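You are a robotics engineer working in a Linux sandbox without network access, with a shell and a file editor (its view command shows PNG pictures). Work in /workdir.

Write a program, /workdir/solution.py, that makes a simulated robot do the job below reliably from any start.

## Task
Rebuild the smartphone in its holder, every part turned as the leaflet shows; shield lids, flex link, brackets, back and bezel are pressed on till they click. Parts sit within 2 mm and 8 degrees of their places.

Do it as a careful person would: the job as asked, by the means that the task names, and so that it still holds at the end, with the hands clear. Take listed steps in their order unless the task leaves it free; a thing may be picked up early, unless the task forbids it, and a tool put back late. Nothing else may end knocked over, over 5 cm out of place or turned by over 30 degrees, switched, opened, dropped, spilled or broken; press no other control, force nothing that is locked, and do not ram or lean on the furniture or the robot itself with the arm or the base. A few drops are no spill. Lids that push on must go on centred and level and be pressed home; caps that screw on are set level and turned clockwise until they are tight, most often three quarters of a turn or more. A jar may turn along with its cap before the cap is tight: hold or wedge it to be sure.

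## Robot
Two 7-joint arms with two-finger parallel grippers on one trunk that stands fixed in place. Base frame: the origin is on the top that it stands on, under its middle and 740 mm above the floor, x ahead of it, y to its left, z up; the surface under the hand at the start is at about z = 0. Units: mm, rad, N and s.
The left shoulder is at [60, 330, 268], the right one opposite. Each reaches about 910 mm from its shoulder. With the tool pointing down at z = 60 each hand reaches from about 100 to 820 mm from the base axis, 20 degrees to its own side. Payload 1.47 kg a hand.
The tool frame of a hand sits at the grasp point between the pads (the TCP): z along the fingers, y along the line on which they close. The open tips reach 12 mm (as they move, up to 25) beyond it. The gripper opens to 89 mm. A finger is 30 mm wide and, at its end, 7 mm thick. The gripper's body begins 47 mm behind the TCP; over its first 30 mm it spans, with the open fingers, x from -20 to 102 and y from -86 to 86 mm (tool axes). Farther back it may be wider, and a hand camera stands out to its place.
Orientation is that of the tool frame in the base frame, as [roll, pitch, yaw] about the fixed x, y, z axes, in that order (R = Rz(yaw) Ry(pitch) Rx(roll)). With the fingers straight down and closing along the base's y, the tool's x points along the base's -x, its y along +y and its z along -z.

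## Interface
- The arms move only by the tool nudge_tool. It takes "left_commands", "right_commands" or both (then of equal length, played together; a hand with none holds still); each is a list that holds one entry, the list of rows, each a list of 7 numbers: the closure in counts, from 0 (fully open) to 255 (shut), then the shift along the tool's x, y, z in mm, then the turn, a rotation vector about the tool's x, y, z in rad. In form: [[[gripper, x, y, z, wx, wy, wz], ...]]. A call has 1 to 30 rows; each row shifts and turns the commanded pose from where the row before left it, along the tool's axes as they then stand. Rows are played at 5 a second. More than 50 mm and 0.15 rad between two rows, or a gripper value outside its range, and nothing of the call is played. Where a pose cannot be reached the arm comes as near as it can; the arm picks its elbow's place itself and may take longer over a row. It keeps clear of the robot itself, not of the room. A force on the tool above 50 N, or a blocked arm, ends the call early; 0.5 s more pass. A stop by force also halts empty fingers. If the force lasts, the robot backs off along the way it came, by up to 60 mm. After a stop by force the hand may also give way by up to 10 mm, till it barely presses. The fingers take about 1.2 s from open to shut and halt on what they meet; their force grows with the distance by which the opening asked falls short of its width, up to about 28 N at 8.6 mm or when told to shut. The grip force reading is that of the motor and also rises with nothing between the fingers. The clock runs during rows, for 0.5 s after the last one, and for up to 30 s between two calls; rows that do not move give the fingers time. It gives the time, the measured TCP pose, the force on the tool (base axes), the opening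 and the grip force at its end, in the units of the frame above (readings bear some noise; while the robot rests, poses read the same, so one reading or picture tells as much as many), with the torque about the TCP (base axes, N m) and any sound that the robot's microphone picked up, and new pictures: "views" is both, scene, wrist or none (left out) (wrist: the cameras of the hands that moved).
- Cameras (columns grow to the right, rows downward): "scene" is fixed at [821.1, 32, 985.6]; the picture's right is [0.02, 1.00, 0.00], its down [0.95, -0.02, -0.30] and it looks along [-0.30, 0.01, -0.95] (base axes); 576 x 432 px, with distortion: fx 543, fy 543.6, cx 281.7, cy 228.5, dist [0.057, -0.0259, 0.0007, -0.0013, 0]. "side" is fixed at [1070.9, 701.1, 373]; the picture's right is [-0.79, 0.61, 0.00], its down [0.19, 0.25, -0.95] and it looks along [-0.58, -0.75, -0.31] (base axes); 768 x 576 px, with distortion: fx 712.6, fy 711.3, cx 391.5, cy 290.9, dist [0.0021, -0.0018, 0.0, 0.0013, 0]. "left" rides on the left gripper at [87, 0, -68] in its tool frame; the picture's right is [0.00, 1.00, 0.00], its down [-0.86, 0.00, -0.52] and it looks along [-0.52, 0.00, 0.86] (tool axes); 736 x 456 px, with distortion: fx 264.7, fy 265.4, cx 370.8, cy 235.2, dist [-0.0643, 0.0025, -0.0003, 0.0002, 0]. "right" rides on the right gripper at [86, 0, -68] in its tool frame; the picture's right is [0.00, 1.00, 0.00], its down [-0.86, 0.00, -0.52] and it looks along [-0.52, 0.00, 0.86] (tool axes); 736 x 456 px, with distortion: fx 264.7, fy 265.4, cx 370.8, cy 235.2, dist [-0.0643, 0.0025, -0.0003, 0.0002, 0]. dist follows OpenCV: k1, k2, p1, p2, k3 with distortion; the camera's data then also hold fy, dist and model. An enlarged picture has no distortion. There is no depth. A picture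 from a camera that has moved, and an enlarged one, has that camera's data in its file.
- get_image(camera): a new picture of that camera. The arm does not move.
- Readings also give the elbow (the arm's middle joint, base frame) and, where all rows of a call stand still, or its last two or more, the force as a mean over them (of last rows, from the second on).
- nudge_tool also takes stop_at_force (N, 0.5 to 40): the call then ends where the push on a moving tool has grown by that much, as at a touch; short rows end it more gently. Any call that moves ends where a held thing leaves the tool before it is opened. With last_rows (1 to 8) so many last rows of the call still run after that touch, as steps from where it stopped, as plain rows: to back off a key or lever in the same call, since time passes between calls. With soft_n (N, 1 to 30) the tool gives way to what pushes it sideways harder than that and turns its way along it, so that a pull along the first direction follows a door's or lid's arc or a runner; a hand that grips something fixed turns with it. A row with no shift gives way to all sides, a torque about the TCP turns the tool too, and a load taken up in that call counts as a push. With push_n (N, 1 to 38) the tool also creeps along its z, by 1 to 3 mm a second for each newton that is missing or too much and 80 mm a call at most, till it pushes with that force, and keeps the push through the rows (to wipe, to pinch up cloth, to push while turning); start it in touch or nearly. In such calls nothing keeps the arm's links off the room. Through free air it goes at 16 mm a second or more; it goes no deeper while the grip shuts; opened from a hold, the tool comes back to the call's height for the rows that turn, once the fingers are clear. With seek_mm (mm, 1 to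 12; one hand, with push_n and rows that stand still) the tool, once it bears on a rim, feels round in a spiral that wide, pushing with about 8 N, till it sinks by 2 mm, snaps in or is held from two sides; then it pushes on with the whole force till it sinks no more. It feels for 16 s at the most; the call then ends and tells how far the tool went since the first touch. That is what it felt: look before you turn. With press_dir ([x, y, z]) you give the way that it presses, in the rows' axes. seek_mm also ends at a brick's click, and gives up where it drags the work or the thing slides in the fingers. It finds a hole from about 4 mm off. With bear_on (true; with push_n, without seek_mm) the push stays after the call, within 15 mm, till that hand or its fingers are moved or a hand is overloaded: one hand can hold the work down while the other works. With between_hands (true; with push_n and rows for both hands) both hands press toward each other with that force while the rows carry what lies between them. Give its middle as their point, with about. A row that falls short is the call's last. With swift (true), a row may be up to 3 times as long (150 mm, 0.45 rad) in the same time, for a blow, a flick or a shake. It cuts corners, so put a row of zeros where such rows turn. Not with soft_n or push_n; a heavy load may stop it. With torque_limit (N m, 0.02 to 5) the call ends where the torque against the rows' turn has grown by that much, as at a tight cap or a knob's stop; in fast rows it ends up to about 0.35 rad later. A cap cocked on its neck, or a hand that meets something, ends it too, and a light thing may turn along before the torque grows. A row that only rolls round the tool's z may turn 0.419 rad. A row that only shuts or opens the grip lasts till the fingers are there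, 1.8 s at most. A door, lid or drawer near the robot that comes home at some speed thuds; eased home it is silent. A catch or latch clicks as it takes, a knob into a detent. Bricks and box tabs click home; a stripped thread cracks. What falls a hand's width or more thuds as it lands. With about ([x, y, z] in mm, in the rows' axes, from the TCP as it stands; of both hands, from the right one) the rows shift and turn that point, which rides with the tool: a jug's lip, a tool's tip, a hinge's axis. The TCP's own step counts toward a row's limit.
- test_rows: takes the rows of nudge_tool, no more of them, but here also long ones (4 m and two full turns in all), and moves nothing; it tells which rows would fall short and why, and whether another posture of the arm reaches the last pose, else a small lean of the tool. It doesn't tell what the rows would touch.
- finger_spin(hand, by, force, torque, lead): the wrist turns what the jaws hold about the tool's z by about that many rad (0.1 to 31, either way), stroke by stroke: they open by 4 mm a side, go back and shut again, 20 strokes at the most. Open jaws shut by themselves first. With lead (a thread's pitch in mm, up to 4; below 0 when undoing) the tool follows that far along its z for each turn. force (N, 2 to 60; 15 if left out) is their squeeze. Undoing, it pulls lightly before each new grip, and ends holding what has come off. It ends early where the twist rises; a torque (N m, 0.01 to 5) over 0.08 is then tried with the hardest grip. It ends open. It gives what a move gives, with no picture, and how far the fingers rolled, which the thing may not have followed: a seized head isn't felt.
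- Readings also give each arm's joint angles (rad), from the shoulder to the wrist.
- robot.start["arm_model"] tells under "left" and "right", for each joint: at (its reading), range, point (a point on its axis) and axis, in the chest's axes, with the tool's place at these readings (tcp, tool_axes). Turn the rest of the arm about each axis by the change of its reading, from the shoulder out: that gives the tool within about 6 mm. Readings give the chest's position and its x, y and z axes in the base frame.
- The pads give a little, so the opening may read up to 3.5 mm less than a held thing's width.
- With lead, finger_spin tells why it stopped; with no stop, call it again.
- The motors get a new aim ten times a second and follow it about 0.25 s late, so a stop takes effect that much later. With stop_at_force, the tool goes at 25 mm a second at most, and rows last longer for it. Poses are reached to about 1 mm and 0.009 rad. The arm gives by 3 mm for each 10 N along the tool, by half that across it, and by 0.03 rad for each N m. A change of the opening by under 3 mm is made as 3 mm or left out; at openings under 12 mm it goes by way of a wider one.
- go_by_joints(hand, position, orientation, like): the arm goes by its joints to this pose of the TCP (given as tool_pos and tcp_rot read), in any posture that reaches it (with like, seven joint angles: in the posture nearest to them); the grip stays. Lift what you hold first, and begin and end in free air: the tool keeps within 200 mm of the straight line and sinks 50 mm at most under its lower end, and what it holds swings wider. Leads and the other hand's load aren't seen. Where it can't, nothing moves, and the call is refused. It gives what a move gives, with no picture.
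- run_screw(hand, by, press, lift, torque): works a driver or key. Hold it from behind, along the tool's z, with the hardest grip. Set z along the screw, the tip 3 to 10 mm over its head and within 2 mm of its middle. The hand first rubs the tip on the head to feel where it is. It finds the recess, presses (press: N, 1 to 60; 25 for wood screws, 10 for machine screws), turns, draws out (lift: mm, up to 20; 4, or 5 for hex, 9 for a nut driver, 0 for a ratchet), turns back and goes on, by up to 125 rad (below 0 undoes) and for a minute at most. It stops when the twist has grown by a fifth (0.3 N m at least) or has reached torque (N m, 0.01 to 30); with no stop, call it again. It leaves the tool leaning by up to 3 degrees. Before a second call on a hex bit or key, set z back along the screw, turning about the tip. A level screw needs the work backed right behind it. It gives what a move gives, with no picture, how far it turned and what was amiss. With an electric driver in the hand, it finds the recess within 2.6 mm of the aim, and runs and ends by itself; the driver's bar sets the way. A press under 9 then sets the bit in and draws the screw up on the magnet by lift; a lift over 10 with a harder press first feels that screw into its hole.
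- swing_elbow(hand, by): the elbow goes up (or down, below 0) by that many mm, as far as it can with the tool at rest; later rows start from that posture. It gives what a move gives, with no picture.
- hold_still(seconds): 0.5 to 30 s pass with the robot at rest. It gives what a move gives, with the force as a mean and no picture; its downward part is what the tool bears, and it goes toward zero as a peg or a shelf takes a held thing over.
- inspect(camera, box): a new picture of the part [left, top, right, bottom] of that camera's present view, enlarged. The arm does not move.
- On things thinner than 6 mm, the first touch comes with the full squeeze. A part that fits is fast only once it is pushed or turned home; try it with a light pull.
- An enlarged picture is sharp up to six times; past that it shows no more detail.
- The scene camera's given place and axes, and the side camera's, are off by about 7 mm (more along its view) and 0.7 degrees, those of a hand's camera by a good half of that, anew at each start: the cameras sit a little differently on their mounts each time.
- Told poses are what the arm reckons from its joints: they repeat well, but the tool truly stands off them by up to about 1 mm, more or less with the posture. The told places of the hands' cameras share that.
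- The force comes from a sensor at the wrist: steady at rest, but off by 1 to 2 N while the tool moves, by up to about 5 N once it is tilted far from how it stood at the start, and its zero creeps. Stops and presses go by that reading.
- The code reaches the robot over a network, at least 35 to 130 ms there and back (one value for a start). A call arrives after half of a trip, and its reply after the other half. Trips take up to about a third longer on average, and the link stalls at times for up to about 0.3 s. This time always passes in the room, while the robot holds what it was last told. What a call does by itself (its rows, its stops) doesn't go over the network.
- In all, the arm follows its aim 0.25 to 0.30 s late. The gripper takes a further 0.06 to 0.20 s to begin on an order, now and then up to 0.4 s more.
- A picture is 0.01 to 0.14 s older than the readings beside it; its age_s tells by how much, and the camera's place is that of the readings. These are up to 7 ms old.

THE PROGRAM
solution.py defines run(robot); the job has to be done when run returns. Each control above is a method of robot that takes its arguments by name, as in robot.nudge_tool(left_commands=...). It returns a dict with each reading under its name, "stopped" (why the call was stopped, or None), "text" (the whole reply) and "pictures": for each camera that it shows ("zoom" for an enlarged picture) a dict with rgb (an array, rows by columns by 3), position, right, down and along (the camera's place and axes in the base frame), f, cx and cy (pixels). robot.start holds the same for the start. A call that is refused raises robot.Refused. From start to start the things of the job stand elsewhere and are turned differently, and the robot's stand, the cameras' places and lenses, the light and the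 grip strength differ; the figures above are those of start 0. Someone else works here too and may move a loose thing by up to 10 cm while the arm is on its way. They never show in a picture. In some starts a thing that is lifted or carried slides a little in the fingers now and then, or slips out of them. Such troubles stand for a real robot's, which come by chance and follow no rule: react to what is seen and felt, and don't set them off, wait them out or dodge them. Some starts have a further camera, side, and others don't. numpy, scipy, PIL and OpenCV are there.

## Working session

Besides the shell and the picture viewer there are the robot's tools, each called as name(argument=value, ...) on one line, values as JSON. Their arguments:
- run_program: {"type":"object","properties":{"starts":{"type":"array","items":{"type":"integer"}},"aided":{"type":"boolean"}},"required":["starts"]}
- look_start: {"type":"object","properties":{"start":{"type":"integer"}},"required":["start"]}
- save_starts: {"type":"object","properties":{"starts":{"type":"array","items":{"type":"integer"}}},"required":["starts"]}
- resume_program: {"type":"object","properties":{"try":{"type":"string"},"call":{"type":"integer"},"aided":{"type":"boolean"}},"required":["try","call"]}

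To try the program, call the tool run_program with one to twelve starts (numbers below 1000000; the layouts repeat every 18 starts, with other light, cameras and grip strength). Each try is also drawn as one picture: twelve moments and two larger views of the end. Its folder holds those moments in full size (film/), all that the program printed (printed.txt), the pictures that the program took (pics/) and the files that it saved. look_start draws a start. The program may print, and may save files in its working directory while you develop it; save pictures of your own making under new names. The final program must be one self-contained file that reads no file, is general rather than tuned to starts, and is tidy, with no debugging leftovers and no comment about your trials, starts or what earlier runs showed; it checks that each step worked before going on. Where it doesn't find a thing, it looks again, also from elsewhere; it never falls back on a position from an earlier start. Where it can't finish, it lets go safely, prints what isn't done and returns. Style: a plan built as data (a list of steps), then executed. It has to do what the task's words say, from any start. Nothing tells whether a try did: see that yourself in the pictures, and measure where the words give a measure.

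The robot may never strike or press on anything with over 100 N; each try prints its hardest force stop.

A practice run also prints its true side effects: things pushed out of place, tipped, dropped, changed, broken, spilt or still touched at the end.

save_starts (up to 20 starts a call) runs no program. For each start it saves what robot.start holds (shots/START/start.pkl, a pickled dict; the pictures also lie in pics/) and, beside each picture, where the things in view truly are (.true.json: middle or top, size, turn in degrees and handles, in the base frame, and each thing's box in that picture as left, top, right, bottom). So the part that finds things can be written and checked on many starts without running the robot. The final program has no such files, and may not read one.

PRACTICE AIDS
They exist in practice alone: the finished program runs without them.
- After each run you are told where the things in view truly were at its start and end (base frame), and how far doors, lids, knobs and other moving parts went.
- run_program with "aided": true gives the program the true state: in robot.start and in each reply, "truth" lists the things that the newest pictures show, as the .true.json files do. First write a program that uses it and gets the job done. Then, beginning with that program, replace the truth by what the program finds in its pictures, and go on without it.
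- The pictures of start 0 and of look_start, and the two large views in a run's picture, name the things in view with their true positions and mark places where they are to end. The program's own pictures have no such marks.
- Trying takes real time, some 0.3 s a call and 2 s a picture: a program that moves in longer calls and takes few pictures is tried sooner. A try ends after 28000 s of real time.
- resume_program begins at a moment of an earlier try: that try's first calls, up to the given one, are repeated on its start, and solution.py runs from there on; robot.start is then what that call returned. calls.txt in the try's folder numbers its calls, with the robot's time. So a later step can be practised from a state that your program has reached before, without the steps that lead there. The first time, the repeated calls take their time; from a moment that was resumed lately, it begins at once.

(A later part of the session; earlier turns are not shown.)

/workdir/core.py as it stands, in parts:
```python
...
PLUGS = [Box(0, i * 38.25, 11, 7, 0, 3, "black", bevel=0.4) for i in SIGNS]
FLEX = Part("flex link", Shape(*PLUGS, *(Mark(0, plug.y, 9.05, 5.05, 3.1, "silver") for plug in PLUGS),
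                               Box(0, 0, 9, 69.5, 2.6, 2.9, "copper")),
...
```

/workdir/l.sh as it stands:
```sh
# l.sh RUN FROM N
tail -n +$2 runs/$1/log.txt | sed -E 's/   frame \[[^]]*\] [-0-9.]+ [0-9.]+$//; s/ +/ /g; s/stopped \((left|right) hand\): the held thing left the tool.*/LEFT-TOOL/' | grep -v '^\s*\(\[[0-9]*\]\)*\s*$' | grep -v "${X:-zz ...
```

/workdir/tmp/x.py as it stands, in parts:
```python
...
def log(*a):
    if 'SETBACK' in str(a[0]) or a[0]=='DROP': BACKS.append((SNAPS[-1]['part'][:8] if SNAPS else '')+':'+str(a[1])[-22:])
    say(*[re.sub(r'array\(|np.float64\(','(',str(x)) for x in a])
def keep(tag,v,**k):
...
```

View /workdir/runs/049_start71/film.png

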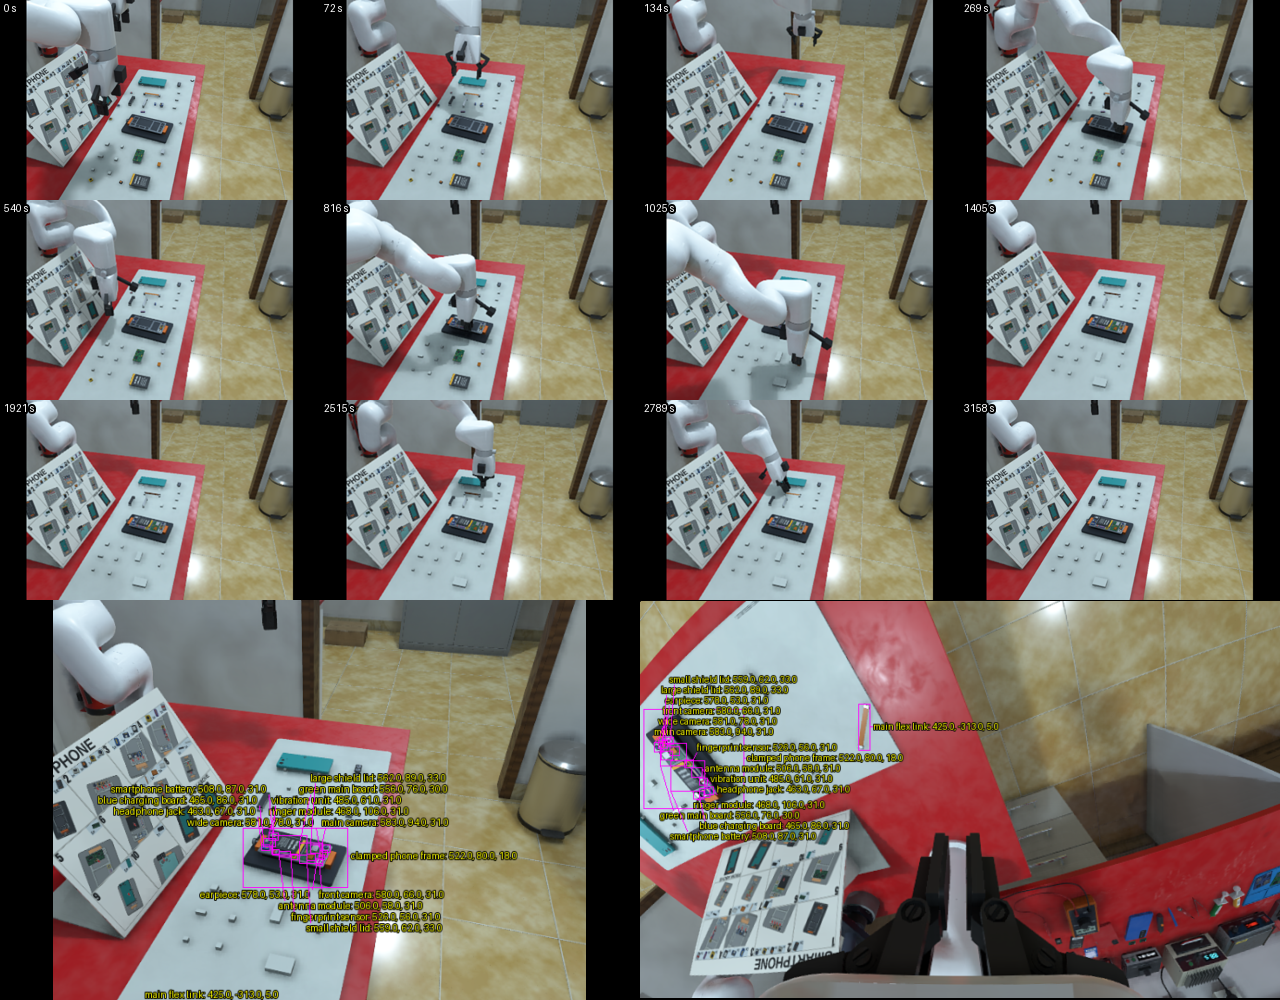

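```bash
cd /workdir && W=215 X='steer\|depth error\|false touch' sh l.sh 049_start71 593 175 | sed -E 's/np\.float64//g; s/flex link/fl/g'
```

```text
== fl 1141.9
[191][192] close fl [480.6 309.95 14.24] [('fl', ([480.56, 309.76, 14.61]), 0, (0.87), 0.0)]
 choose left costs [0.0, -4.0] 2.57 w 11 tool [-0. 30.75 24.55] [127.3 127.3 0. ] seat True lift 2.4 -4.0 tips False
[193][194] refit [ 0.16 -0.1 -0. ] 0.97
 touch True -0.04 [-1. -0.8 2.9]
[195] refit [ 0.32 -0.01 -0. ] 0.92
 shut 9.6 0.1 [0.1 0.3 3.5]
SETBACK the fingers lost it
== fl 1168.6
[196][197][198] close fl [480.56 309.76 14.61] [('fl', ([480.23, 317.14, 9.24]), 67, (0.75), (0.0))]
 choose left costs [6.37, 7.63] 4.87 w 3.0 tool [-21.49 -38.24 10.58] [-85.8 85.8 -56.9] seat False lift 0.0 0.0 tips False
[199][200] refit [-0.16 -0.02 -0. ] 0.86
 above wanted 5.29
SETBACK the fingers met something
== fl 1201.9
[201][202][203] close fl [480.23 317.14 9.24] [('fl', ([480.44, 317.2 , 9.65]), 66, (0.65), (0.05))]
 choose left costs [6.4, 7.67] 4.9 w 3.0 tool [-21.38 38.41 10.83] [-86. 86.6 -56.7] seat False lift 0.0 0.0 tips False
[204][205] refit [-0.15 -0.2 -0. ] 0.85
 above wanted 4.59
SETBACK the fingers met something
== fl 1232.3
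[206][207][208] close fl [480.44 317.2 9.65] [('fl', ([480.25, 317.04, 8.99]), 66, (0.74), (0.1))]
 choose left costs [10.4, 8.15] SHOVE [480.15 305.27 28.54] [180. -0.8 0. ] [ 0.4 45. -0. ]
[209]SETBACK the fingers met something
== fl 1264.7
[210][211][212] close fl [480.25 317.04 8.99] [('fl', ([480.51, 319.37, 9.02]), 92, (0.6), (0.35))]
[213]survey 317.03961431117165 49 [('silver br', ([465., 240.]), (0.93)), ('back', ([455., 420.]), (0.82)), ('black bra', ([400., 240.]), (0.8)), ('bezel', ([597., 431.]), (0.79))]
[218][219][220] close fl [ 652.83 -503.76 14.38] [('fl', ([ 642.64, -520.48, 16.57]), 61, (0.17), (0.0))]
[221][222][223] close fl [ 387.77 -502.63 14.17] [('fl', ([ 398.54, -503.41, 4.18]), 64, (0.11), (0.0))]
[224][225][226] close fl [ 295.2 -125.74 14.18] [('fl', ([ 286.83, -123.05, 19.42]), 155, (0.03), (0.0))]
[227]comb [522.11 79.54 3.92] [(([426., 76., 17.]), 119, (0.37), (0.0)), (([420., 75., 5.]), 118, (0.37), (0.25))]
[228][229][230] close fl [ 600.37 -503.43 14.45] [('fl', ([ 600.14, -521.74, 13.43]), 58, (0.06), (0.0))]
[231] jump cost 3.2 [([-0.48, 0.89, 0.3 , 1.06, -0.25, 1.22, 0.12])] [707.91 540.38 121.55]
 TEXT 1435.3 the left upper arm leant on something, up to 29 N
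 TEXT 1436.5 the left upper arm leant on something, up to 28 N
[232] jump cost 3.6 [([-0.35, 0.86, 0. , 1.07, 0. , 1.21, 1.17])] [700.4 560.85 121.55]
 TEXT 1438.6 the left upper arm leant on something, up to 27 N
[233] close fl [705.44 542.88 14.7 ] [('fl', ([714.96, 523.44, 3.56]), 152, (0.13), (0.0))]
[234][235][236] close fl [705.7 -90.01 14.17] [('fl', ([714.33, -71.77, 1.64]), 180, (0.09), (0.0))]
[237]survey 330 50 [('silver br', ([465., 239.]), (0.87)), ('bezel', ([597., 431.]), (0.79)), ('black bra', ([400., 240.]), (0.76)), ('back', ([455., 420.]), (0.75))]
[242][243][244] close fl [706.14 348. 13.54] [('fl', ([670.28, 338.94, 8.32]), 102, (0.17), (0.0))]
[245][246][247] close fl [659.46 32.75 14.06] [('fl', ([616.47, 56.6 , 7.75]), 121, (0.07), (0.25))]
[248][249][250] close fl [479.43 319.71 15.02] [('fl', ([480.51, 319.5 , 8.93]), 90, (0.59), (0.35))]
[251]survey 110 52 []
[255][256][257] close fl [313.82 203.76 13.84] []
[258][259][260] close fl [771.97 37.48 14.59] [('fl', ([776.7 , 21.19, 19.5 ]), 74, (0.12), (0.0))]
[261][262][263] close fl [773.51 141.19 14.39] [('fl', ([776.97, 169.15, 16.21]), 91, (0.18), (0.0))]
[264]survey 550 52 []
[268] jump cost 3.2 [([-0.48, 0.89, 0.3 , 1.06, -0.25, 1.22, 0.12])] [708.48 541.13 120.82]
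 TEXT 1643.0 the left upper arm leant on something, up to 22 N
 TEXT 1644.2 the left upper arm leant on something, up to 21 N
[269] jump cost 3.7 [([-0.35, 0.87, 0. , 1.07, 0. , 1.21, 1.17])] [700.96 561.6 120.82]
 TEXT 1646.3 the left upper arm leant on something, up to 20 N
[270] close fl [706.02 543.64 13.97] [('fl', ([714.85, 523.37, 4.39]), 180, (0.15), (0.0))]
[271]survey -110 60 [('fl', ([ 296., -130.]), (0.43))]
[277][278][279] close fl [ 295.95 -130.47 14.48] [('fl', ([ 291.85, -133.36, 12.08]), 89, (0.16), (0.0))]
[280]survey -330 60 []
[284][285][286] close fl [ 662.35 -278.93 14.25] [('silver br', ([ 665.38, -257. , 9.2 ]), 48, (0.38), (0.0))]
[287]survey -550 60 []
[294][295][296] close fl [ 650.09 -506.17 14.37] [('fl', ([ 647.19, -519.31, 26.84]), 160, (0.06), (0.0))]
[297][298][299] close fl [ 392.09 -599.85 15.12] [('fl', ([ 399.94, -626.76, 27.47]), 65, (0.06), (0.0))]
[300][301][302] close fl [ 281.65 -548.27 15.75] [('fl', ([ 295.25, -510.86, 6.6 ]), 145, (0.04), (0.0))]
[303]survey 317.03961431117165 58 [('silver br', ([465., 240.]), (0.93)), ('bezel', ([597., 431.]), (0.79)), ('black bra', ([400., 239.]), (0.79)), ('back', ([455., 420.]), (0.78))]
[308][309][310] close fl [ 612.91 -548.33 14.55] [('fl', ([ 594.72, -510.99, 7.06]), 147, (0.03), (0.0))]
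[311][312][313] close fl [ 517.28 -502.84 14.49] [('fl', ([ 535.26, -505.06, 1.02]), 160, (0.02), (0.0))]
[314][315][316] close fl [ 602.64 -503.45 14.63] [('fl', ([ 585.08, -520.41, 29.85]), 180, (0.09), (0.0))]
[317]comb [522.11 79.54 3.92] [(([426., 75., 17.]), 118, (0.38), (0.0)), (([420., 72., 5.]), 119, (0.32), (0.0)), (([523., 55., 17.]), 0, (0.31), (0.0)), (([548., 48., 34.]), 67, (0.31), (0.0))]
 posture off [ 0.01 -0.01 -0.3 2.12 0.35 1.15 -2.02] [-0.28 -0.01 0. 2.12 0.35 1.15 -2.02]
[318]survey 330 58 [('silver br', ([465., 240.]), (0.9)), ('bezel', ([597., 431.]), (0.79)), ('back', ([455., 420.]), (0.79)), ('black bra', ([400., 240.]), (0.75))]
[323][324][325] close fl [316.32 206.37 13.57] []
[326][327][328] close fl [465.06 233.2 13.59] [('silver br', ([465.4 , 239.57, 15.73]), 0, (0.91), (0.0))]
[329][330][331] close fl [706.06 348.2 13.53] [('fl', ([670.29, 336.85, 8.71]), 102, (0.15), (0.0))]
[332]survey 110 59 [('fl', ([317., 201.]), (0.36))]
[336][337][338] close fl [316.62 200.81 14.19] []
[339][340][341] close fl [764.48 140.95 14.37] [('fl', ([728.83, 124.39, 21.7 ]), 180, (0.17), (0.0))]
[342][343][344] close fl [771.97 37.36 14.46] [('fl', ([783.21, 7.51, 11.63]), 124, (0.14), (0.0))]
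[345]survey 550 59 []
[349] jump cost 3.2 [([-0.48, 0.89, 0.3 , 1.06, -0.25, 1.22, 0.12])] [708.25 540.83 120.82]
 TEXT 2176.8 the left upper arm leant on something, up to 11 N
[350] jump cost 3.7 [([-0.35, 0.87, 0. , 1.07, 0. , 1.21, 1.17])] [700.73 561.3 120.82]
[351] close fl [705.78 543.33 13.97] [('fl', ([714.77, 523.07, 4.53]), 180, (0.14), (0.0))]
[352]survey -110 60 [('fl', ([ 296., -135.]), (0.37))]
[358][359][360] close fl [ 296.49 -135.24 14.03] [('fl', ([ 292.32, -136.7 , 10.1 ]), 89, (0.18), (0.0))]
[361]survey -330 61 [('fl', ([ 658., -260.]), (0.31))]
[365][366][367] close fl [ 660.19 -281.54 14.1 ] [('silver br', ([ 666.1 , -256.18, 7.14]), 180, (0.32), (0.0))]
[368]survey -550 61 []
[374][375][376] close fl [ 652.42 -506.71 15.22] [('fl', ([ 659.46, -519.36, 26.76]), 163, (0.06), (0.0))]
[377][378][379] close fl [ 387.23 -503.04 14.42] [('fl', ([ 405.14, -504.83, 0.96]), 160, (0.0), (0.0))]
[380][381][382] close fl [ 602.2 -503.79 14.67] [('fl', ([ 600.56, -520.83, 31.11]), 180, (0.08), (0.0))]
[383]comb [500. 240. 3.92] [(([480., 322., 6.]), 70, (0.64), (0.03)), (([480., 323., 5.]), 126, (0.61), (0.0)), (([462., 239., 5.]), 30, (0.46), (0.0)), (([462., 241., 5.]), 27, (0.45), (0.0)), (([462., 241., 5.]), 
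[384][385][386] close fl [479.79 323.26 5.42] [('fl', ([480.45, 319.45, 8.71]), 91, (0.6), (0.03))]
 choose left costs [9.26, 8.35] SHOVE [430.49 319.93 28.31] [ 126.7 -127.9 -0. ] [45. -0.44 -0. ]
[387]SETBACK the fingers met something
== fl 2446.9
[388][389][390] close fl [480.45 319.45 8.71] [('fl', ([480.83, 319.29, 9.29]), 93, (0.65), (0.03))]
 choose left costs [9.37, 9.56] 3.87 w 3.0 tool [-23.26 -38.31 0.17] [-66.9 66.8 -70.7] seat False lift 0.0 0.0 tips False
[391][392] refit [-0.26 -0.37 0. ] 0.85
 above wanted 5.15
SETBACK the fingers met something
== fl 2480.3
[393][394][395] close fl [480.83 319.29 9.29] [('fl', ([480.82, 319.19, 8.74]), 92, (0.64), (0.045))]
 choose left costs [13.3, 9.87] SHOVE [530.86 327.46 28.41] [127.9 126.7 0. ] [-45. 0.44 -0. ]
[396] shoved [-1.16 0.24 -0.3 ] -0.39 [ 1.1 -0.7 0. ] stopped in row 3 (left hand): the force on the tool changed by as much as was asked; the commanded pose now lies on the row's line, as far along as the tool got
== fl 2514.9
[397][398] close fl [482.15 319.18 8.74] []
[399] close fl [482.15 319.18 8.74] [('fl', ([480.95, 319.3 , 9.27]), 85, (0.57), (0.045))]
 choose left costs [13.45, 13.23] SHOVE [530.93 318.8 28.63] [127.9 126.6 0. ] [-45. 0.45 -0. ]
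[400]SETBACK the fingers met something
== fl 2547.7
[401][402][403] close fl [480.95 319.3 9.27] [('fl', ([480.35, 319.47, 9.56]), 90, (0.67), (0.045))]
 choose left costs [13.22, 14.02] 3.72 w 3.0 tool [-23.34 38.31 1.65] [-69.5 69.7 -69.2] seat False lift 0.0 0.0 tips False
[404][405] refit [-0.22 -0.37 -0. ] 0.53
 above wanted 4.82
SETBACK the fingers met something
== fl 2580.8
[406][407][408] close fl [480.35 319.47 9.56] [('fl', ([480.39, 319.31, 9.05]), 88, (0.61), (0.06))]
 choose left costs [17.31, 14.3] SHOVE [430.43 319.81 28.65] [ 126.6 -127.9 -0. ] [45. -0.45 -0. ]
[409]SETBACK the fingers met something
== fl 2616.3
[410][411][412] close fl [480.39 319.31 9.05] [('fl', ([480.96, 319.56, 10.17]), 89, (0.6), (0.06))]
 choose left costs [17.24, 15.32] SHOVE [531.03 327.79 29.57] [127.9 126.7 0. ] [-45. 0.41 -0. ]
[413] shoved [-1.53 0.11 0.25] 0.74 [ 1. -0.8 -0.2] stopped in row 3 (left hand): the force on the tool changed by as much as was asked; the commanded pose now lies on the row's line, as far along as the tool got
== fl 2651.6
[414][415] close fl [481.94 319.55 10.17] []
[416] close fl [481.94 319.55 10.17] [('fl', ([480.86, 319.24, 9.09]), 86, (0.61), (0.06))]
 choose left costs [17.42, 18.71] 3.92 w 3.0 tool [-23.22 -38.01 3.19] [-72. 72.8 -67.7] seat False lift 0.0 0.0 tips False
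[417][418] refit [-0.44 -0.1 0. ] 0.74
 above wanted 5.72
SETBACK the fingers met something
== fl 2685.4
[419][420][421] close fl [480.86 319.24 9.09] [('fl', ([480.64, 319.21, 9.54]), 91, (0.59), (0.075))]
 choose left costs [21.27, 18.59] SHOVE [493.47 309.23 28.92] [180. -1.1 0. ] [ 0.53 45. -0. ]
[422] shoved [ 0.43 45.87 -0.11] 0.99 [ 0.3 -0.4 0.4] None
== fl 2725.2
[423][424] close fl [481.15 361.7 9.54] []
[425] close fl [481.15 361.7 9.54] [('fl', ([481.04, 326.57, 5.58]), 178, (0.81), (0.0))]
 choose left costs [14.98, 15.82] 0.19 w 11.0 tool [ -0.78 36.46 -24.17] [ 19.2 -16.6 88.3] seat False lift 0.0 0.0 tips True
[426][427] refit [ 0.19 0.03 -0. ] 0.9
 touch True 9.89 [-1.1 -0.5 2.4]
 above wanted 10.51
SETBACK the fingers met something
== fl 2759.0
[428][429][430] close fl [481.04 326.57 5.58] [('fl', ([480.91, 326.59, 5.4 ]), 179, (0.77), (0.015))]
 choose left costs [15.44, 15.85] 0.17 w 11.0 tool [ -0.57 -36.52 -24.22] [-19. -17. -88.4] seat False lift 0.0 0.0 tips True
[431][432] refit [-0.23 -0.48 -0. ] 0.93
 touch True 10.1 [-0.1 -0.3 3.1]
 above wanted 10.63
SETBACK the fingers met something
== fl 2794.4
[433][434][435] close fl [480.91 326.59 5.4 ] [('fl', ([481.04, 326.46, 5.52]), 180, (0.84), (0.03))]
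 choose left costs [18.36, 15.93] SHOVE [481.16 340.16 29.21] [ 0.8 180. 0. ] [ -0.39 -45. -0. ]
[436] shoved [ -0.76 -46.06 -0.3 ] 0.21 [ 0.1 -0.4 0.6] None
== fl 2834.6
[437][438] close fl [480.67 283.96 5.52] []
[439] close fl [480.67 283.96 5.52] [('fl', ([480.96, 326.76, 5.5 ]), 180, (0.84), (0.03))]
 choose left costs [14.97, 16.84] 0.1 w 11.0 tool [ 0. -36.49 -24.35] [-18. -18. -88.7] seat False lift 0.0 0.0 tips True
[440][441] refit [-0.39 -0.47 -0. ] 0.95
 touch True 9.64 [ 0.2 -0.3 2.9]
 above wanted 10.27
SETBACK the fingers met something
== fl 2872.7
[442][443][444] close fl [480.96 326.76 5.5 ] [('fl', ([480.77, 326.57, 5.83]), 179, (0.82), (0.045))]
 choose left costs [17.37, 16.85] SHOVE [530.76 330.01 29.46] [127.8 126.7 0. ] [-90. 0.79 -0. ]
[445] shoved [-8.56 0.29 1. ] 1.06 [ 0.4 -0.8 3.2] stopped in row 7 (left hand): the force on the tool changed by as much as was asked; the commanded pose now lies on the row's line, as far along as the tool got
== fl 2908.7
[446][447] close fl [474.72 326.62 5.83] []
[448] close fl [474.72 326.62 5.83] [('fl', ([476.24, 326.76, 5.68]), 180, (0.8), (0.045))]
 choose left costs [15.06, 20.2] 5.0 w 11.0 tool [ -0.01 -52.76 -21.05] [-0. 0. 90.] seat False lift 0.0 0.0 tips False
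[449][450] refit [ 0.09 -0.46 -0. ] 0.95
 touch True 8.9 [-1.4 -0.3 3.2]
 above wanted 9.77
SETBACK the fingers met something
== fl 2943.1
[451][452][453] close fl [476.24 326.76 5.68] [('fl', ([476.13, 326.66, 5.82]), 180, (0.77), (0.06))]
 choose left costs [14.04, 20.01] 5.0 w 11.0 tool [ -0.01 23.75 -21.05] [ 0. 0. 90.] seat False lift 0.0 0.0 tips False
```

```bash
cd /workdir && cat tmp/v1.py lv.py | head -60; python tmp/v1.py 049_start71:191 049_start71:197 049_start71:211 049_start71:212 049_start71:428 049_start71:430; sed -n 60,170p src/c_parts.py
```

```text
from lv import *
def grasp_img(z,gamma=.7):
    v=mk(z); im=draw(v,BY[z['part']].shape,Pose(*z['P'])); im=np.ascontiguousarray((255*(np.clip(im,0,255)/255)**gamma).astype(np.uint8))
    G=Pose(*z['G']); w=z['w']
    for s in(-1,1):
        q=G([(x,s*(w/2+y),tip_length(w)) for x,y in((-16,0),(16,0),(16,9.5 if w else 5.7),(-16,9.5 if w else 5.7))]); cv2.polylines(im,[v.project(q).astype(np.int32)],True,(255,0,255),1)
    return im
if __name__=='__main__':
    ims=[]
    for a in sys.argv[1:]:
        r,*idx=a.split(':'); A=loadlog(f'runs/{r}')
        for i in idx:
            z=A[int(i)]
            if z['tag']=='clutter': im=grasp_img(z)
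            else:
                v=mk(z); im=draw(v,BY[z['part']].shape,Pose(*z['P'])) if 'P' in z and 'part' in z and z['tag']!='close' else v.rgb
                im=(255*(np.clip(im,0,255)/255)**.7).astype(np.uint8)
            im=np.ascontiguousarray(im); cv2.putText(im,f"{r[-7:]} {i} {z['tag']} {z.get('part','')}",(5,25),0,.8,(255,0,0),2); ims.append(im)
    n=2 if len(ims)<=4 else 3
    show('a',cv2.resize(tile(ims,n),None,fx=1 if n==2 else .72,fy=1 if n==2 else .72,interpolation=cv2.INTER_AREA))
from dv import *
import sys
BY={p.name:p for p in PARTS}
def loadlog(run):
    import glob
    return [z for f in sorted(glob.glob(run+'/log*.pkl'),key=lambda f:(len(f),f)) for z in pickle.load(open(f,'rb'))]
def mk(z):
    v=View.__new__(View); v.pose=Pose(*z['pose']); v.f=z['f']; v.centre=z['centre']; v.rgb=(z['rgb'] if z['rgb'].ndim==3 else cv2.imdecode(z['rgb'],1)).astype(np.float32); v.size=np.array(v.rgb.shape[1::-1]); v.blocks=[Block(Pose(p,R),h) for p,R,h in z.get('blocks',[])]; v.tool=Pose(*z['tool']); return v
def sheet(run,sel,n=4,fx=.6,name='a',over=True,gamma=.7):
    A=loadlog(run); ims=[]
    for i,z in enumerate(A):
        if not sel(i,z): continue
        v=mk(z); im=draw(v,BY[z['part']].shape,Pose(*z['P'])) if over and 'P' in z else v.rgb
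        im=(255*(im/255)**gamma).astype(np.uint8); cv2.putText(im,f"{i} {z['tag']} {z.get('part','')}",(5,25),0,.9,(255,0,0),2); ims.append(im)
    show(name,cv2.resize(tile(ims,n),None,fx=fx,fy=fx,interpolation=cv2.INTER_AREA))
np.set_printoptions(precision=2,suppress=True,linewidth=200)
def fmt(p): return f'{p.p} {np.degrees(rotvec_of(p.R)).round(1)}'
        return min(np.abs(error * (1, 1, 0.65)).max() for error in errors)


def guide(x, y, w, h, z, height=GUIDE_HEIGHT, colour=None):
    return Box(x, y, w, h, z, z + height, colour, outline=False)


def corner_guides(x, y, w, h, z, height=GUIDE_HEIGHT, colour=None):
    return [piece for i in SIGNS for j in SIGNS for piece in (
        guide(x + i * (w / 2 + 1), y + j * (h / 2 - 0.6), 1.4, 4.4, z, height, colour),
        guide(x + i * (w / 2 - 0.6), y + j * (h / 2 + 1), 4.4, 1.4, z, height, colour))]


def socket(y):
    return [Mark(0, y, 10.05, 2.6, BOARD_TOP + 0.1, "gold"),
            *(guide(i * 6.5, y, 1.4, 7, BOARD_TOP, colour="black") for i in SIGNS)]


def module(name, x, y, w, h, height, colour, *marks):
    shape = Shape(Box(0, 0, w, h, 0, height, colour, bevel=0.85), *marks)
    return Part(name, shape, (x, y, -POCKET_DEPTH), turns=4 if w == h else 2, tippy=True, tall=True)


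def lens(diameter):
    return [Box(0, 0, 0.8 * diameter, 0.8 * diameter, 5.2, 6.75, outline=False),
            Mark(0, 0, diameter, None, 6.75, "black", proud=1.55), Mark(0, 0, 0.48 * diameter, None, 6.8, "blue")]


def board(name, x, y, w, h, rim, colour, *pieces):
    shape = Shape(Box(0, 0, w + 2 * rim, h + 2 * rim, POCKET_DEPTH, BOARD_TOP, colour, bevel=0.3, corner=1.3),
                  Box(0, 0, w, h, 0, POCKET_DEPTH, outline=False), *pieces,
                  Mark(0, 0, w - 0.4, h - 0.4, 0.2, "silver", facing=-1))
    return Part(name, shape, (x, y, -POCKET_DEPTH), turns=1, depth=3.0, sides=(1, 3), foot=(w, h))


def lid(name, x, w, h, colour):
    shape = Shape(Box(0, 0, w, h, 0, 3, colour, bevel=0.6),
                  *(Mark(i * (w / 2 - 3), j * (h / 2 - 3), 1.2, None, 3.05) for i in SIGNS for j in SIGNS))
    return Part(name, shape, (x, 39, BOARD_TOP - POCKET_DEPTH), clicks=True, depth=3.1, base=MAIN_BOARD)


def bracket(name, y, h, colour):
    shape = Shape(Box(0, 0, 59.4, h, 4.4, 5.4, colour, bevel=0.2),
                  *(Box(i * 28.7, 0, 2, h, 0, 4.4, colour, bevel=0.2) for i in SIGNS))
    return Part(name, shape, (0, y, 0), clicks=True, tall=True, depth=3.9, sides=(1, 3),
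                bodies=[Box(0, 0, 59.4, h, 0, 5.4)])


EARPIECE = module("earpiece", 20.5, 59, 12, 9, 5, "white", Mark(0, 0, 8.05, 5.05, 5.1, "black"))
FRONT_CAMERA = module("front camera", 8, 59, 8, 10, 6, "black", Mark(0, 0, 5.05, 6.05, 6.1, "copper"))
WIDE_CAMERA = module("wide camera", -4.5, 59, 12, 12, 5.2, "gold", *lens(8.5))
MAIN_CAMERA = module("main camera", -20, 59, 14, 14, 5.2, "silver", *lens(10.6))
CHARGING_BOARD = board("charging board", 0, -57, 20, 14, 1, "blue", *socket(4),
                       Box(0, -5.5, 8.9, 6.9, BOARD_TOP, 6, "silver", bevel=0.9))
JACK = module("headphone jack", 19, -57, 9, 16, 5.7, "blue", Mark(0, 0, 3.05, 12.05, 5.8, "gold"))
RINGER = module("ringer", -20, -57, 13, 16, 5.7, "black", Mark(0, 0, 9.05, 11.05, 5.8, "silver"))
VIBRATOR = module("vibration unit", 23, -35, 10, 13, 5, "silver", Mark(0, 0, 10, 3.05, 5.1, "red", "+y-y"))
ANTENNA = module("antenna", 23, -14.5, 8, 20, 5, "purple", Mark(0, 0, 2.05, 16.05, 5.1, "gold"))
FINGERPRINT = module("fingerprint sensor", 23, 6, 11, 11, 5.4, "gold", Mark(0, 0, 8, None, 5.5, "black"))
MAIN_BOARD = board("main board", 0, 34, 50, 26, 2, "green", *socket(-10.5),
                   Mark(-13, 5, 14.05, 9.05, BOARD_TOP + 0.1, "black"),
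                   Mark(14, 5, 9.05, 7.05, BOARD_TOP + 0.1, "black"),
                   *corner_guides(-13, 5, 20, 13, BOARD_TOP, colour="gold"),
                   *corner_guides(14, 5, 15, 11, BOARD_TOP, colour="gold"))
BATTERY = Part("battery", Shape(Box(0, 0, 42, 60, 0, 5, "black", bevel=0.8), Mark(0, 26.5, 42, 7, 5.1, "gold", "-y")),
               (-6, -15, -1.8), turns=1, rim=1.8)
PLUGS = [Box(0, i * 38.25, 11, 7, 0, 3, "black", bevel=0.4) for i in SIGNS]
FLEX = Part("flex link", Shape(*PLUGS, *(Mark(0, plug.y, 9.05, 5.05, 3.1, "silver") for plug in PLUGS),
                               Box(0, 0, 9, 69.5, 2.6, 2.9, "copper")),
            (0, -14.75, BOARD_TOP - POCKET_DEPTH), clicks=True, depth=3.3, sides=(1, 3),
            spots=((0, 0), (0, 38.25), (0, -38.25)), bodies=PLUGS, foot=(11, 83.5))
SMALL_LID = lid("small shield lid", 14, 15, 11, "copper")
LARGE_LID = lid("large shield lid", -13, 20, 13, "silver")
BLACK_BRACKET = bracket("black bracket", -54, 13.7, "black")
SILVER_BRACKET = bracket("silver bracket", 23.8, 8.6, "silver")
BACK = Part("back", Shape(Box(0, 0, 64, 140, 0, 6.7, "teal", bevel=0.5, corner=2.5),
                          Mark(-20, 59, 11, None, 6.75, "black"), Mark(-4.5, 59, 8.9, None, 6.75, "black"),
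                          Mark(23, 6, 9, None, 6.75), *corner_guides(-12.25, 59, 33, 17, 6.7, 1.4), trust=0.1),
            (0, 0, 0), turns=1, clicks=True, tall=True, depth=5, top=6.7)
BEZEL = Part("bezel", Shape(Box(0, 0, 33, 17, 0, 2.6, "black", bevel=0.5, corner=3),
                            *(Mark(i * 7.75, 0, d, None, z) for i in SIGNS for d, z in ((11.1, 2.6), (7.8, 3.0)))),
             (-12.25, 59, 6.7), clicks=True, depth=3.1, rim=1.4)

LEAFLET = [
    (EARPIECE, FRONT_CAMERA, WIDE_CAMERA, MAIN_CAMERA),
    (CHARGING_BOARD, JACK, RINGER),
    (VIBRATOR, ANTENNA, FINGERPRINT),
    (MAIN_BOARD,),
    (BATTERY,),
    (SMALL_LID, LARGE_LID, FLEX),
    (BLACK_BRACKET, SILVER_BRACKET),
    (BACK,),
    (BEZEL,),
]
PARTS = [part for panel in LEAFLET for part in panel]

TRAY = Box(0, 0, 68, 144, -7, -1.5, outline=False)
FRAME = Shape(
    Box(0, 0, 64, 140, -6, 0, outline=False),
    TRAY,
    Box(0, 0, 110, 190, -26, -14, bevel=0.85, corner=6),
    *(Box(0, i * 76, 39, 12, -14, -1, outline=False) for i in SIGNS),
    Box(0, -91, 16, 18, -14, 2, outline=False),
    *(guide(i * 30, y, 1.4, 4, 0) for i in SIGNS for y in (48, -43)),
    *(guide(i * 12, j * 68, 3.2, 1.4, 0) for i in SIGNS for j in SIGNS),
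    *(Mark(*p.seat[:2], p.foot[0] + 2 * PLAY, p.foot[1] + 2 * PLAY, 0) for p in PARTS if not p.clicks),
    step=1.5)
HOLDER = Shape(*FRAME.pieces, Mark(0, 0, 68, 144, 0), step=2)

SHEET = Shape(Box(0, 0, 420, 297, 0, 0.1, outline=False), Mark(0, 0, 420, 297, 0), step=8)
SHEET_LEAN = Pose(10 * Z, turn(np.pi / 2 * Z) @ turn(1.035 * X)) @ Pose((0, 148.5, 0))
```

View /workdir/tmp/a.png

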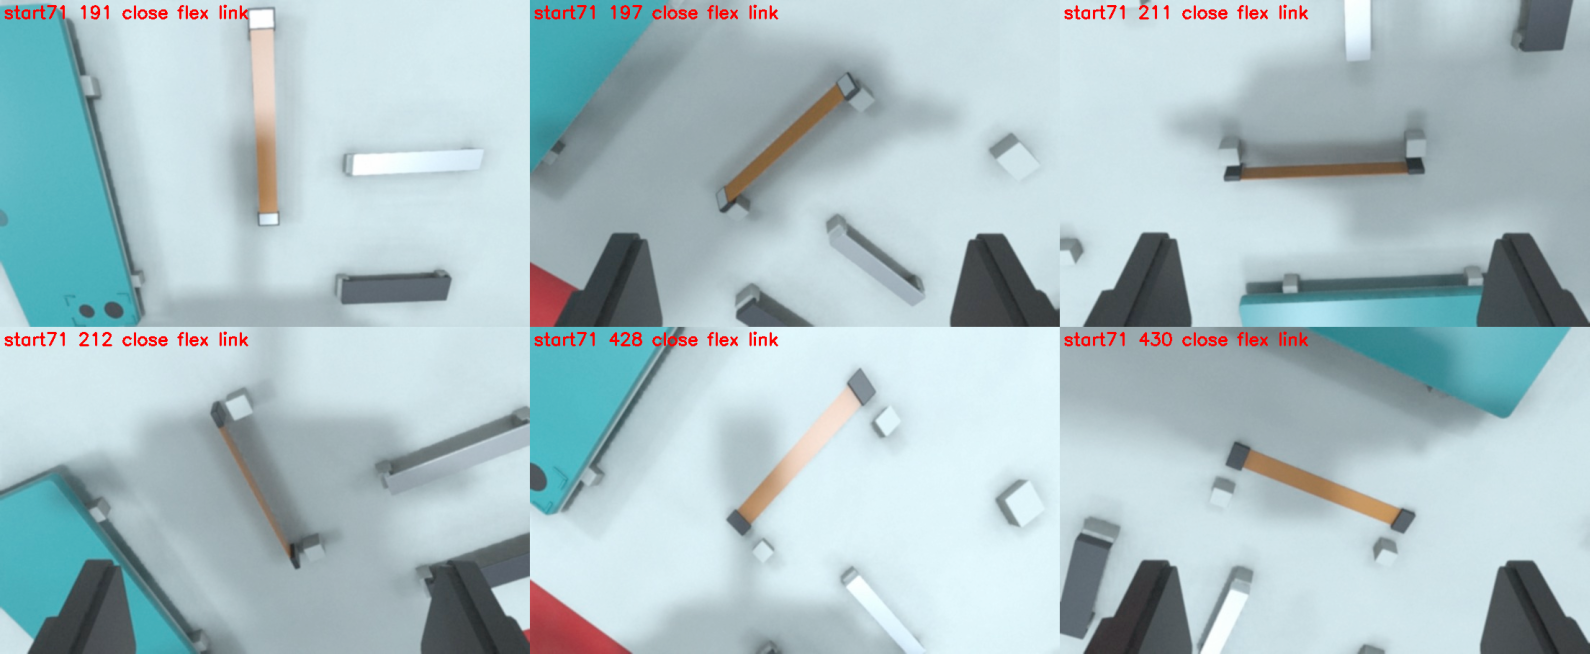

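```bash
cd /workdir && W=200 X='steer\|depth error\|false touch' sh l.sh 049_start71 593 260 | tail -n +176 | sed -E 's/np\.float64//g; s/flex link/fl/g' | head -50; sed -n 1,60p src/c_parts.py
```

```text
[454][455] refit [ 0.56 -0.29 -0. ] 0.95
 touch True 8.55 [-0.8 -0.4 3.3]
 above wanted 9.45
SETBACK the fingers met something
== fl 2975.8
[456][457][458] close fl [476.13 326.66 5.82] [('fl', ([476.18, 326.69, 5.56]), 180, (0.84), (0.075))]
 choose left costs [20.5, 20.29] SHOVE [476.28 340.38 29.26] [ 0.6 180. 0. ] [ -0.32 -45. -0. ]
[459] shoved [ -0.58 -46.38 -1.21] -1.05 [-0.2 -0.5 0.2] None
== fl 3015.8
[460][461] close fl [475.88 284.19 5.56] []
[462] close fl [475.88 284.19 5.56] [('fl', ([476.38, 324.41, 6.12]), 179, (0.8), (0.075))]
 choose left costs [23.77, 21.4] SHOVE [476.49 338.13 29.77] [ 0.7 180. 0. ] [ -0.36 -45. -0. ]
[463] shoved [ 0.01 -45.73 -0.18] -0.56 [ 0. -0.1 0.3] None
== fl 3056.8
[464][465] close fl [476.04 281.91 6.12] []
[466] close fl [476.04 281.91 6.12] [('fl', ([476.21, 324.53, 5.35]), 179, (0.84), (0.075))]
 choose left costs [21.83, 22.39] 5.05 w 11.0 tool [ -0.4 -52.78 -20.93] [ 0.7 0.9 90. ] seat False lift 0.0 0.0 tips False
[467][468] refit [ 0.1 -0.23 -0. ] 0.96
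 touch True 0.07 [-1.4 -0.2 3.4]
 shut 10.8 15.9 [-1. -0.1 3.4]
 aside 10.54 [ 421.92 -213.24 29.38] [ 130.4 -124.1 0. ] [0. 0. 0.]
 down True [ 0.08 -0.16 0.02] [-0.5 0.7 3.1] [ 0.96 0.86 0.03 1.35 -0.03 0.93 -0.52]
== fl 3110.3
[469][470] close fl [ 425.03 -266.16 5.56] []
[471] close fl [ 425.03 -266.16 5.56] [('fl', ([ 424.95, -265.93, 5.75]), 178, (0.73), 0.0)]
 choose right costs [0.19] 0.19 w 11.0 tool [ -0.74 -36.44 -24.18] [-19.1 -16.6 -88.4] seat False lift 0.0 0.0 tips True
[472][473] refit [-0.34 0.72 -0. ] 0.93
 touch True 0.87 [-2.7 1.8 4.5]
 shut 10.8 14.8 [-2. 1.9 5. ]
 aside 7.51 [ 471.83 -258.75 73.19] [ 85.7 -68.3 73.6] [-24.66 94.85 -0. ]
 TEXT 3152.9 LEFT-TOOL
SETBACK the right arm was stopped: LEFT-TOOL
STEP SETBACK the right arm was stopped: LEFT-TOOL


# ---------------------------------------------------------------- the phone, as the leaflet shows it
# Places are in the frame's axes: x to the right, y to the top end, z up from the frame's face.

POCKET_DEPTH, PLAY, BOARD_TOP, GUIDE_HEIGHT = 2.2, 0.25, 3.4, 2.1
FRAME_HEIGHT, STAND_HEIGHT, MAT_THICKNESS = 26.0, 9.0, 4.2
SIGNS = (-1, 1)


@dataclass(eq=False)
class Part:
    """A part and how it goes in."""
    name: str
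    shape: Shape
    seat: tuple
    turns: int = 2                  # ways round that look alike
    clicks: bool = False
    tippy: bool = False             # a finger that meets it may flip it out of its seat
    tall: bool = False              # it can be taken again from the rim of its seat
    depth: float = 3.5              # how far the finger tips reach down its sides
    rim: float = POCKET_DEPTH       # height of the walls that guide it
    sides: tuple = (0, 1, 2, 3)     # quarter turns of the hand in which it may be taken
    spots: tuple = ((0, 0),)        # where it is pressed
    bodies: list = None             # what the fingers may take
    base: "Part" = None             # the loose part that bears its guides
    top: float = None               # height at which it is pressed
    foot: tuple = None              # what goes between the walls

    def __post_init__(self):
        self.bodies = self.bodies or self.shape.boxes[:1]
        self.foot = self.foot or (self.bodies[0].w, self.bodies[0].h)
        self.top = self.top or self.shape.size[2]

    def seats(self):
        return [flat(*self.seat, 2 * np.pi * k / self.turns) for k in range(self.turns)]

    @property
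    def large(self):
        return self.shape.radius > 20

    @cached_property
    def solid(self):
        """Points on those of its edges that the fingers may squeeze."""
        shape = self.shape
        points = (shape.point + shape.bevel[:, None] * (shape.face_a + shape.face_b))[~shape.is_mark]
        gaps = np.min([body.placed(Pose()).distance(points) for body in self.bodies], axis=0)
        return points[gaps < (3 if len(self.bodies) == 1 else 0.01)]

    def corners(self):
        return np.array([(i * self.foot[0] / 2, j * self.foot[1] / 2, 0) for i in SIGNS for j in SIGNS])

    def misfit(self, pose, goal):
        """The largest sideways error of a corner of its foot."""
        return np.abs(goal.inv(pose(self.corners())) - self.corners())[:, :2].max()

    def offset(self, pose):
        """How far a corner of its foot is from its place, given its pose in the frame's axes; height counts less."""
        errors = (seat.inv(pose(self.corners())) - self.corners() for seat in self.seats())
        return min(np.abs(error * (1, 1, 0.65)).max() for error in errors)
```

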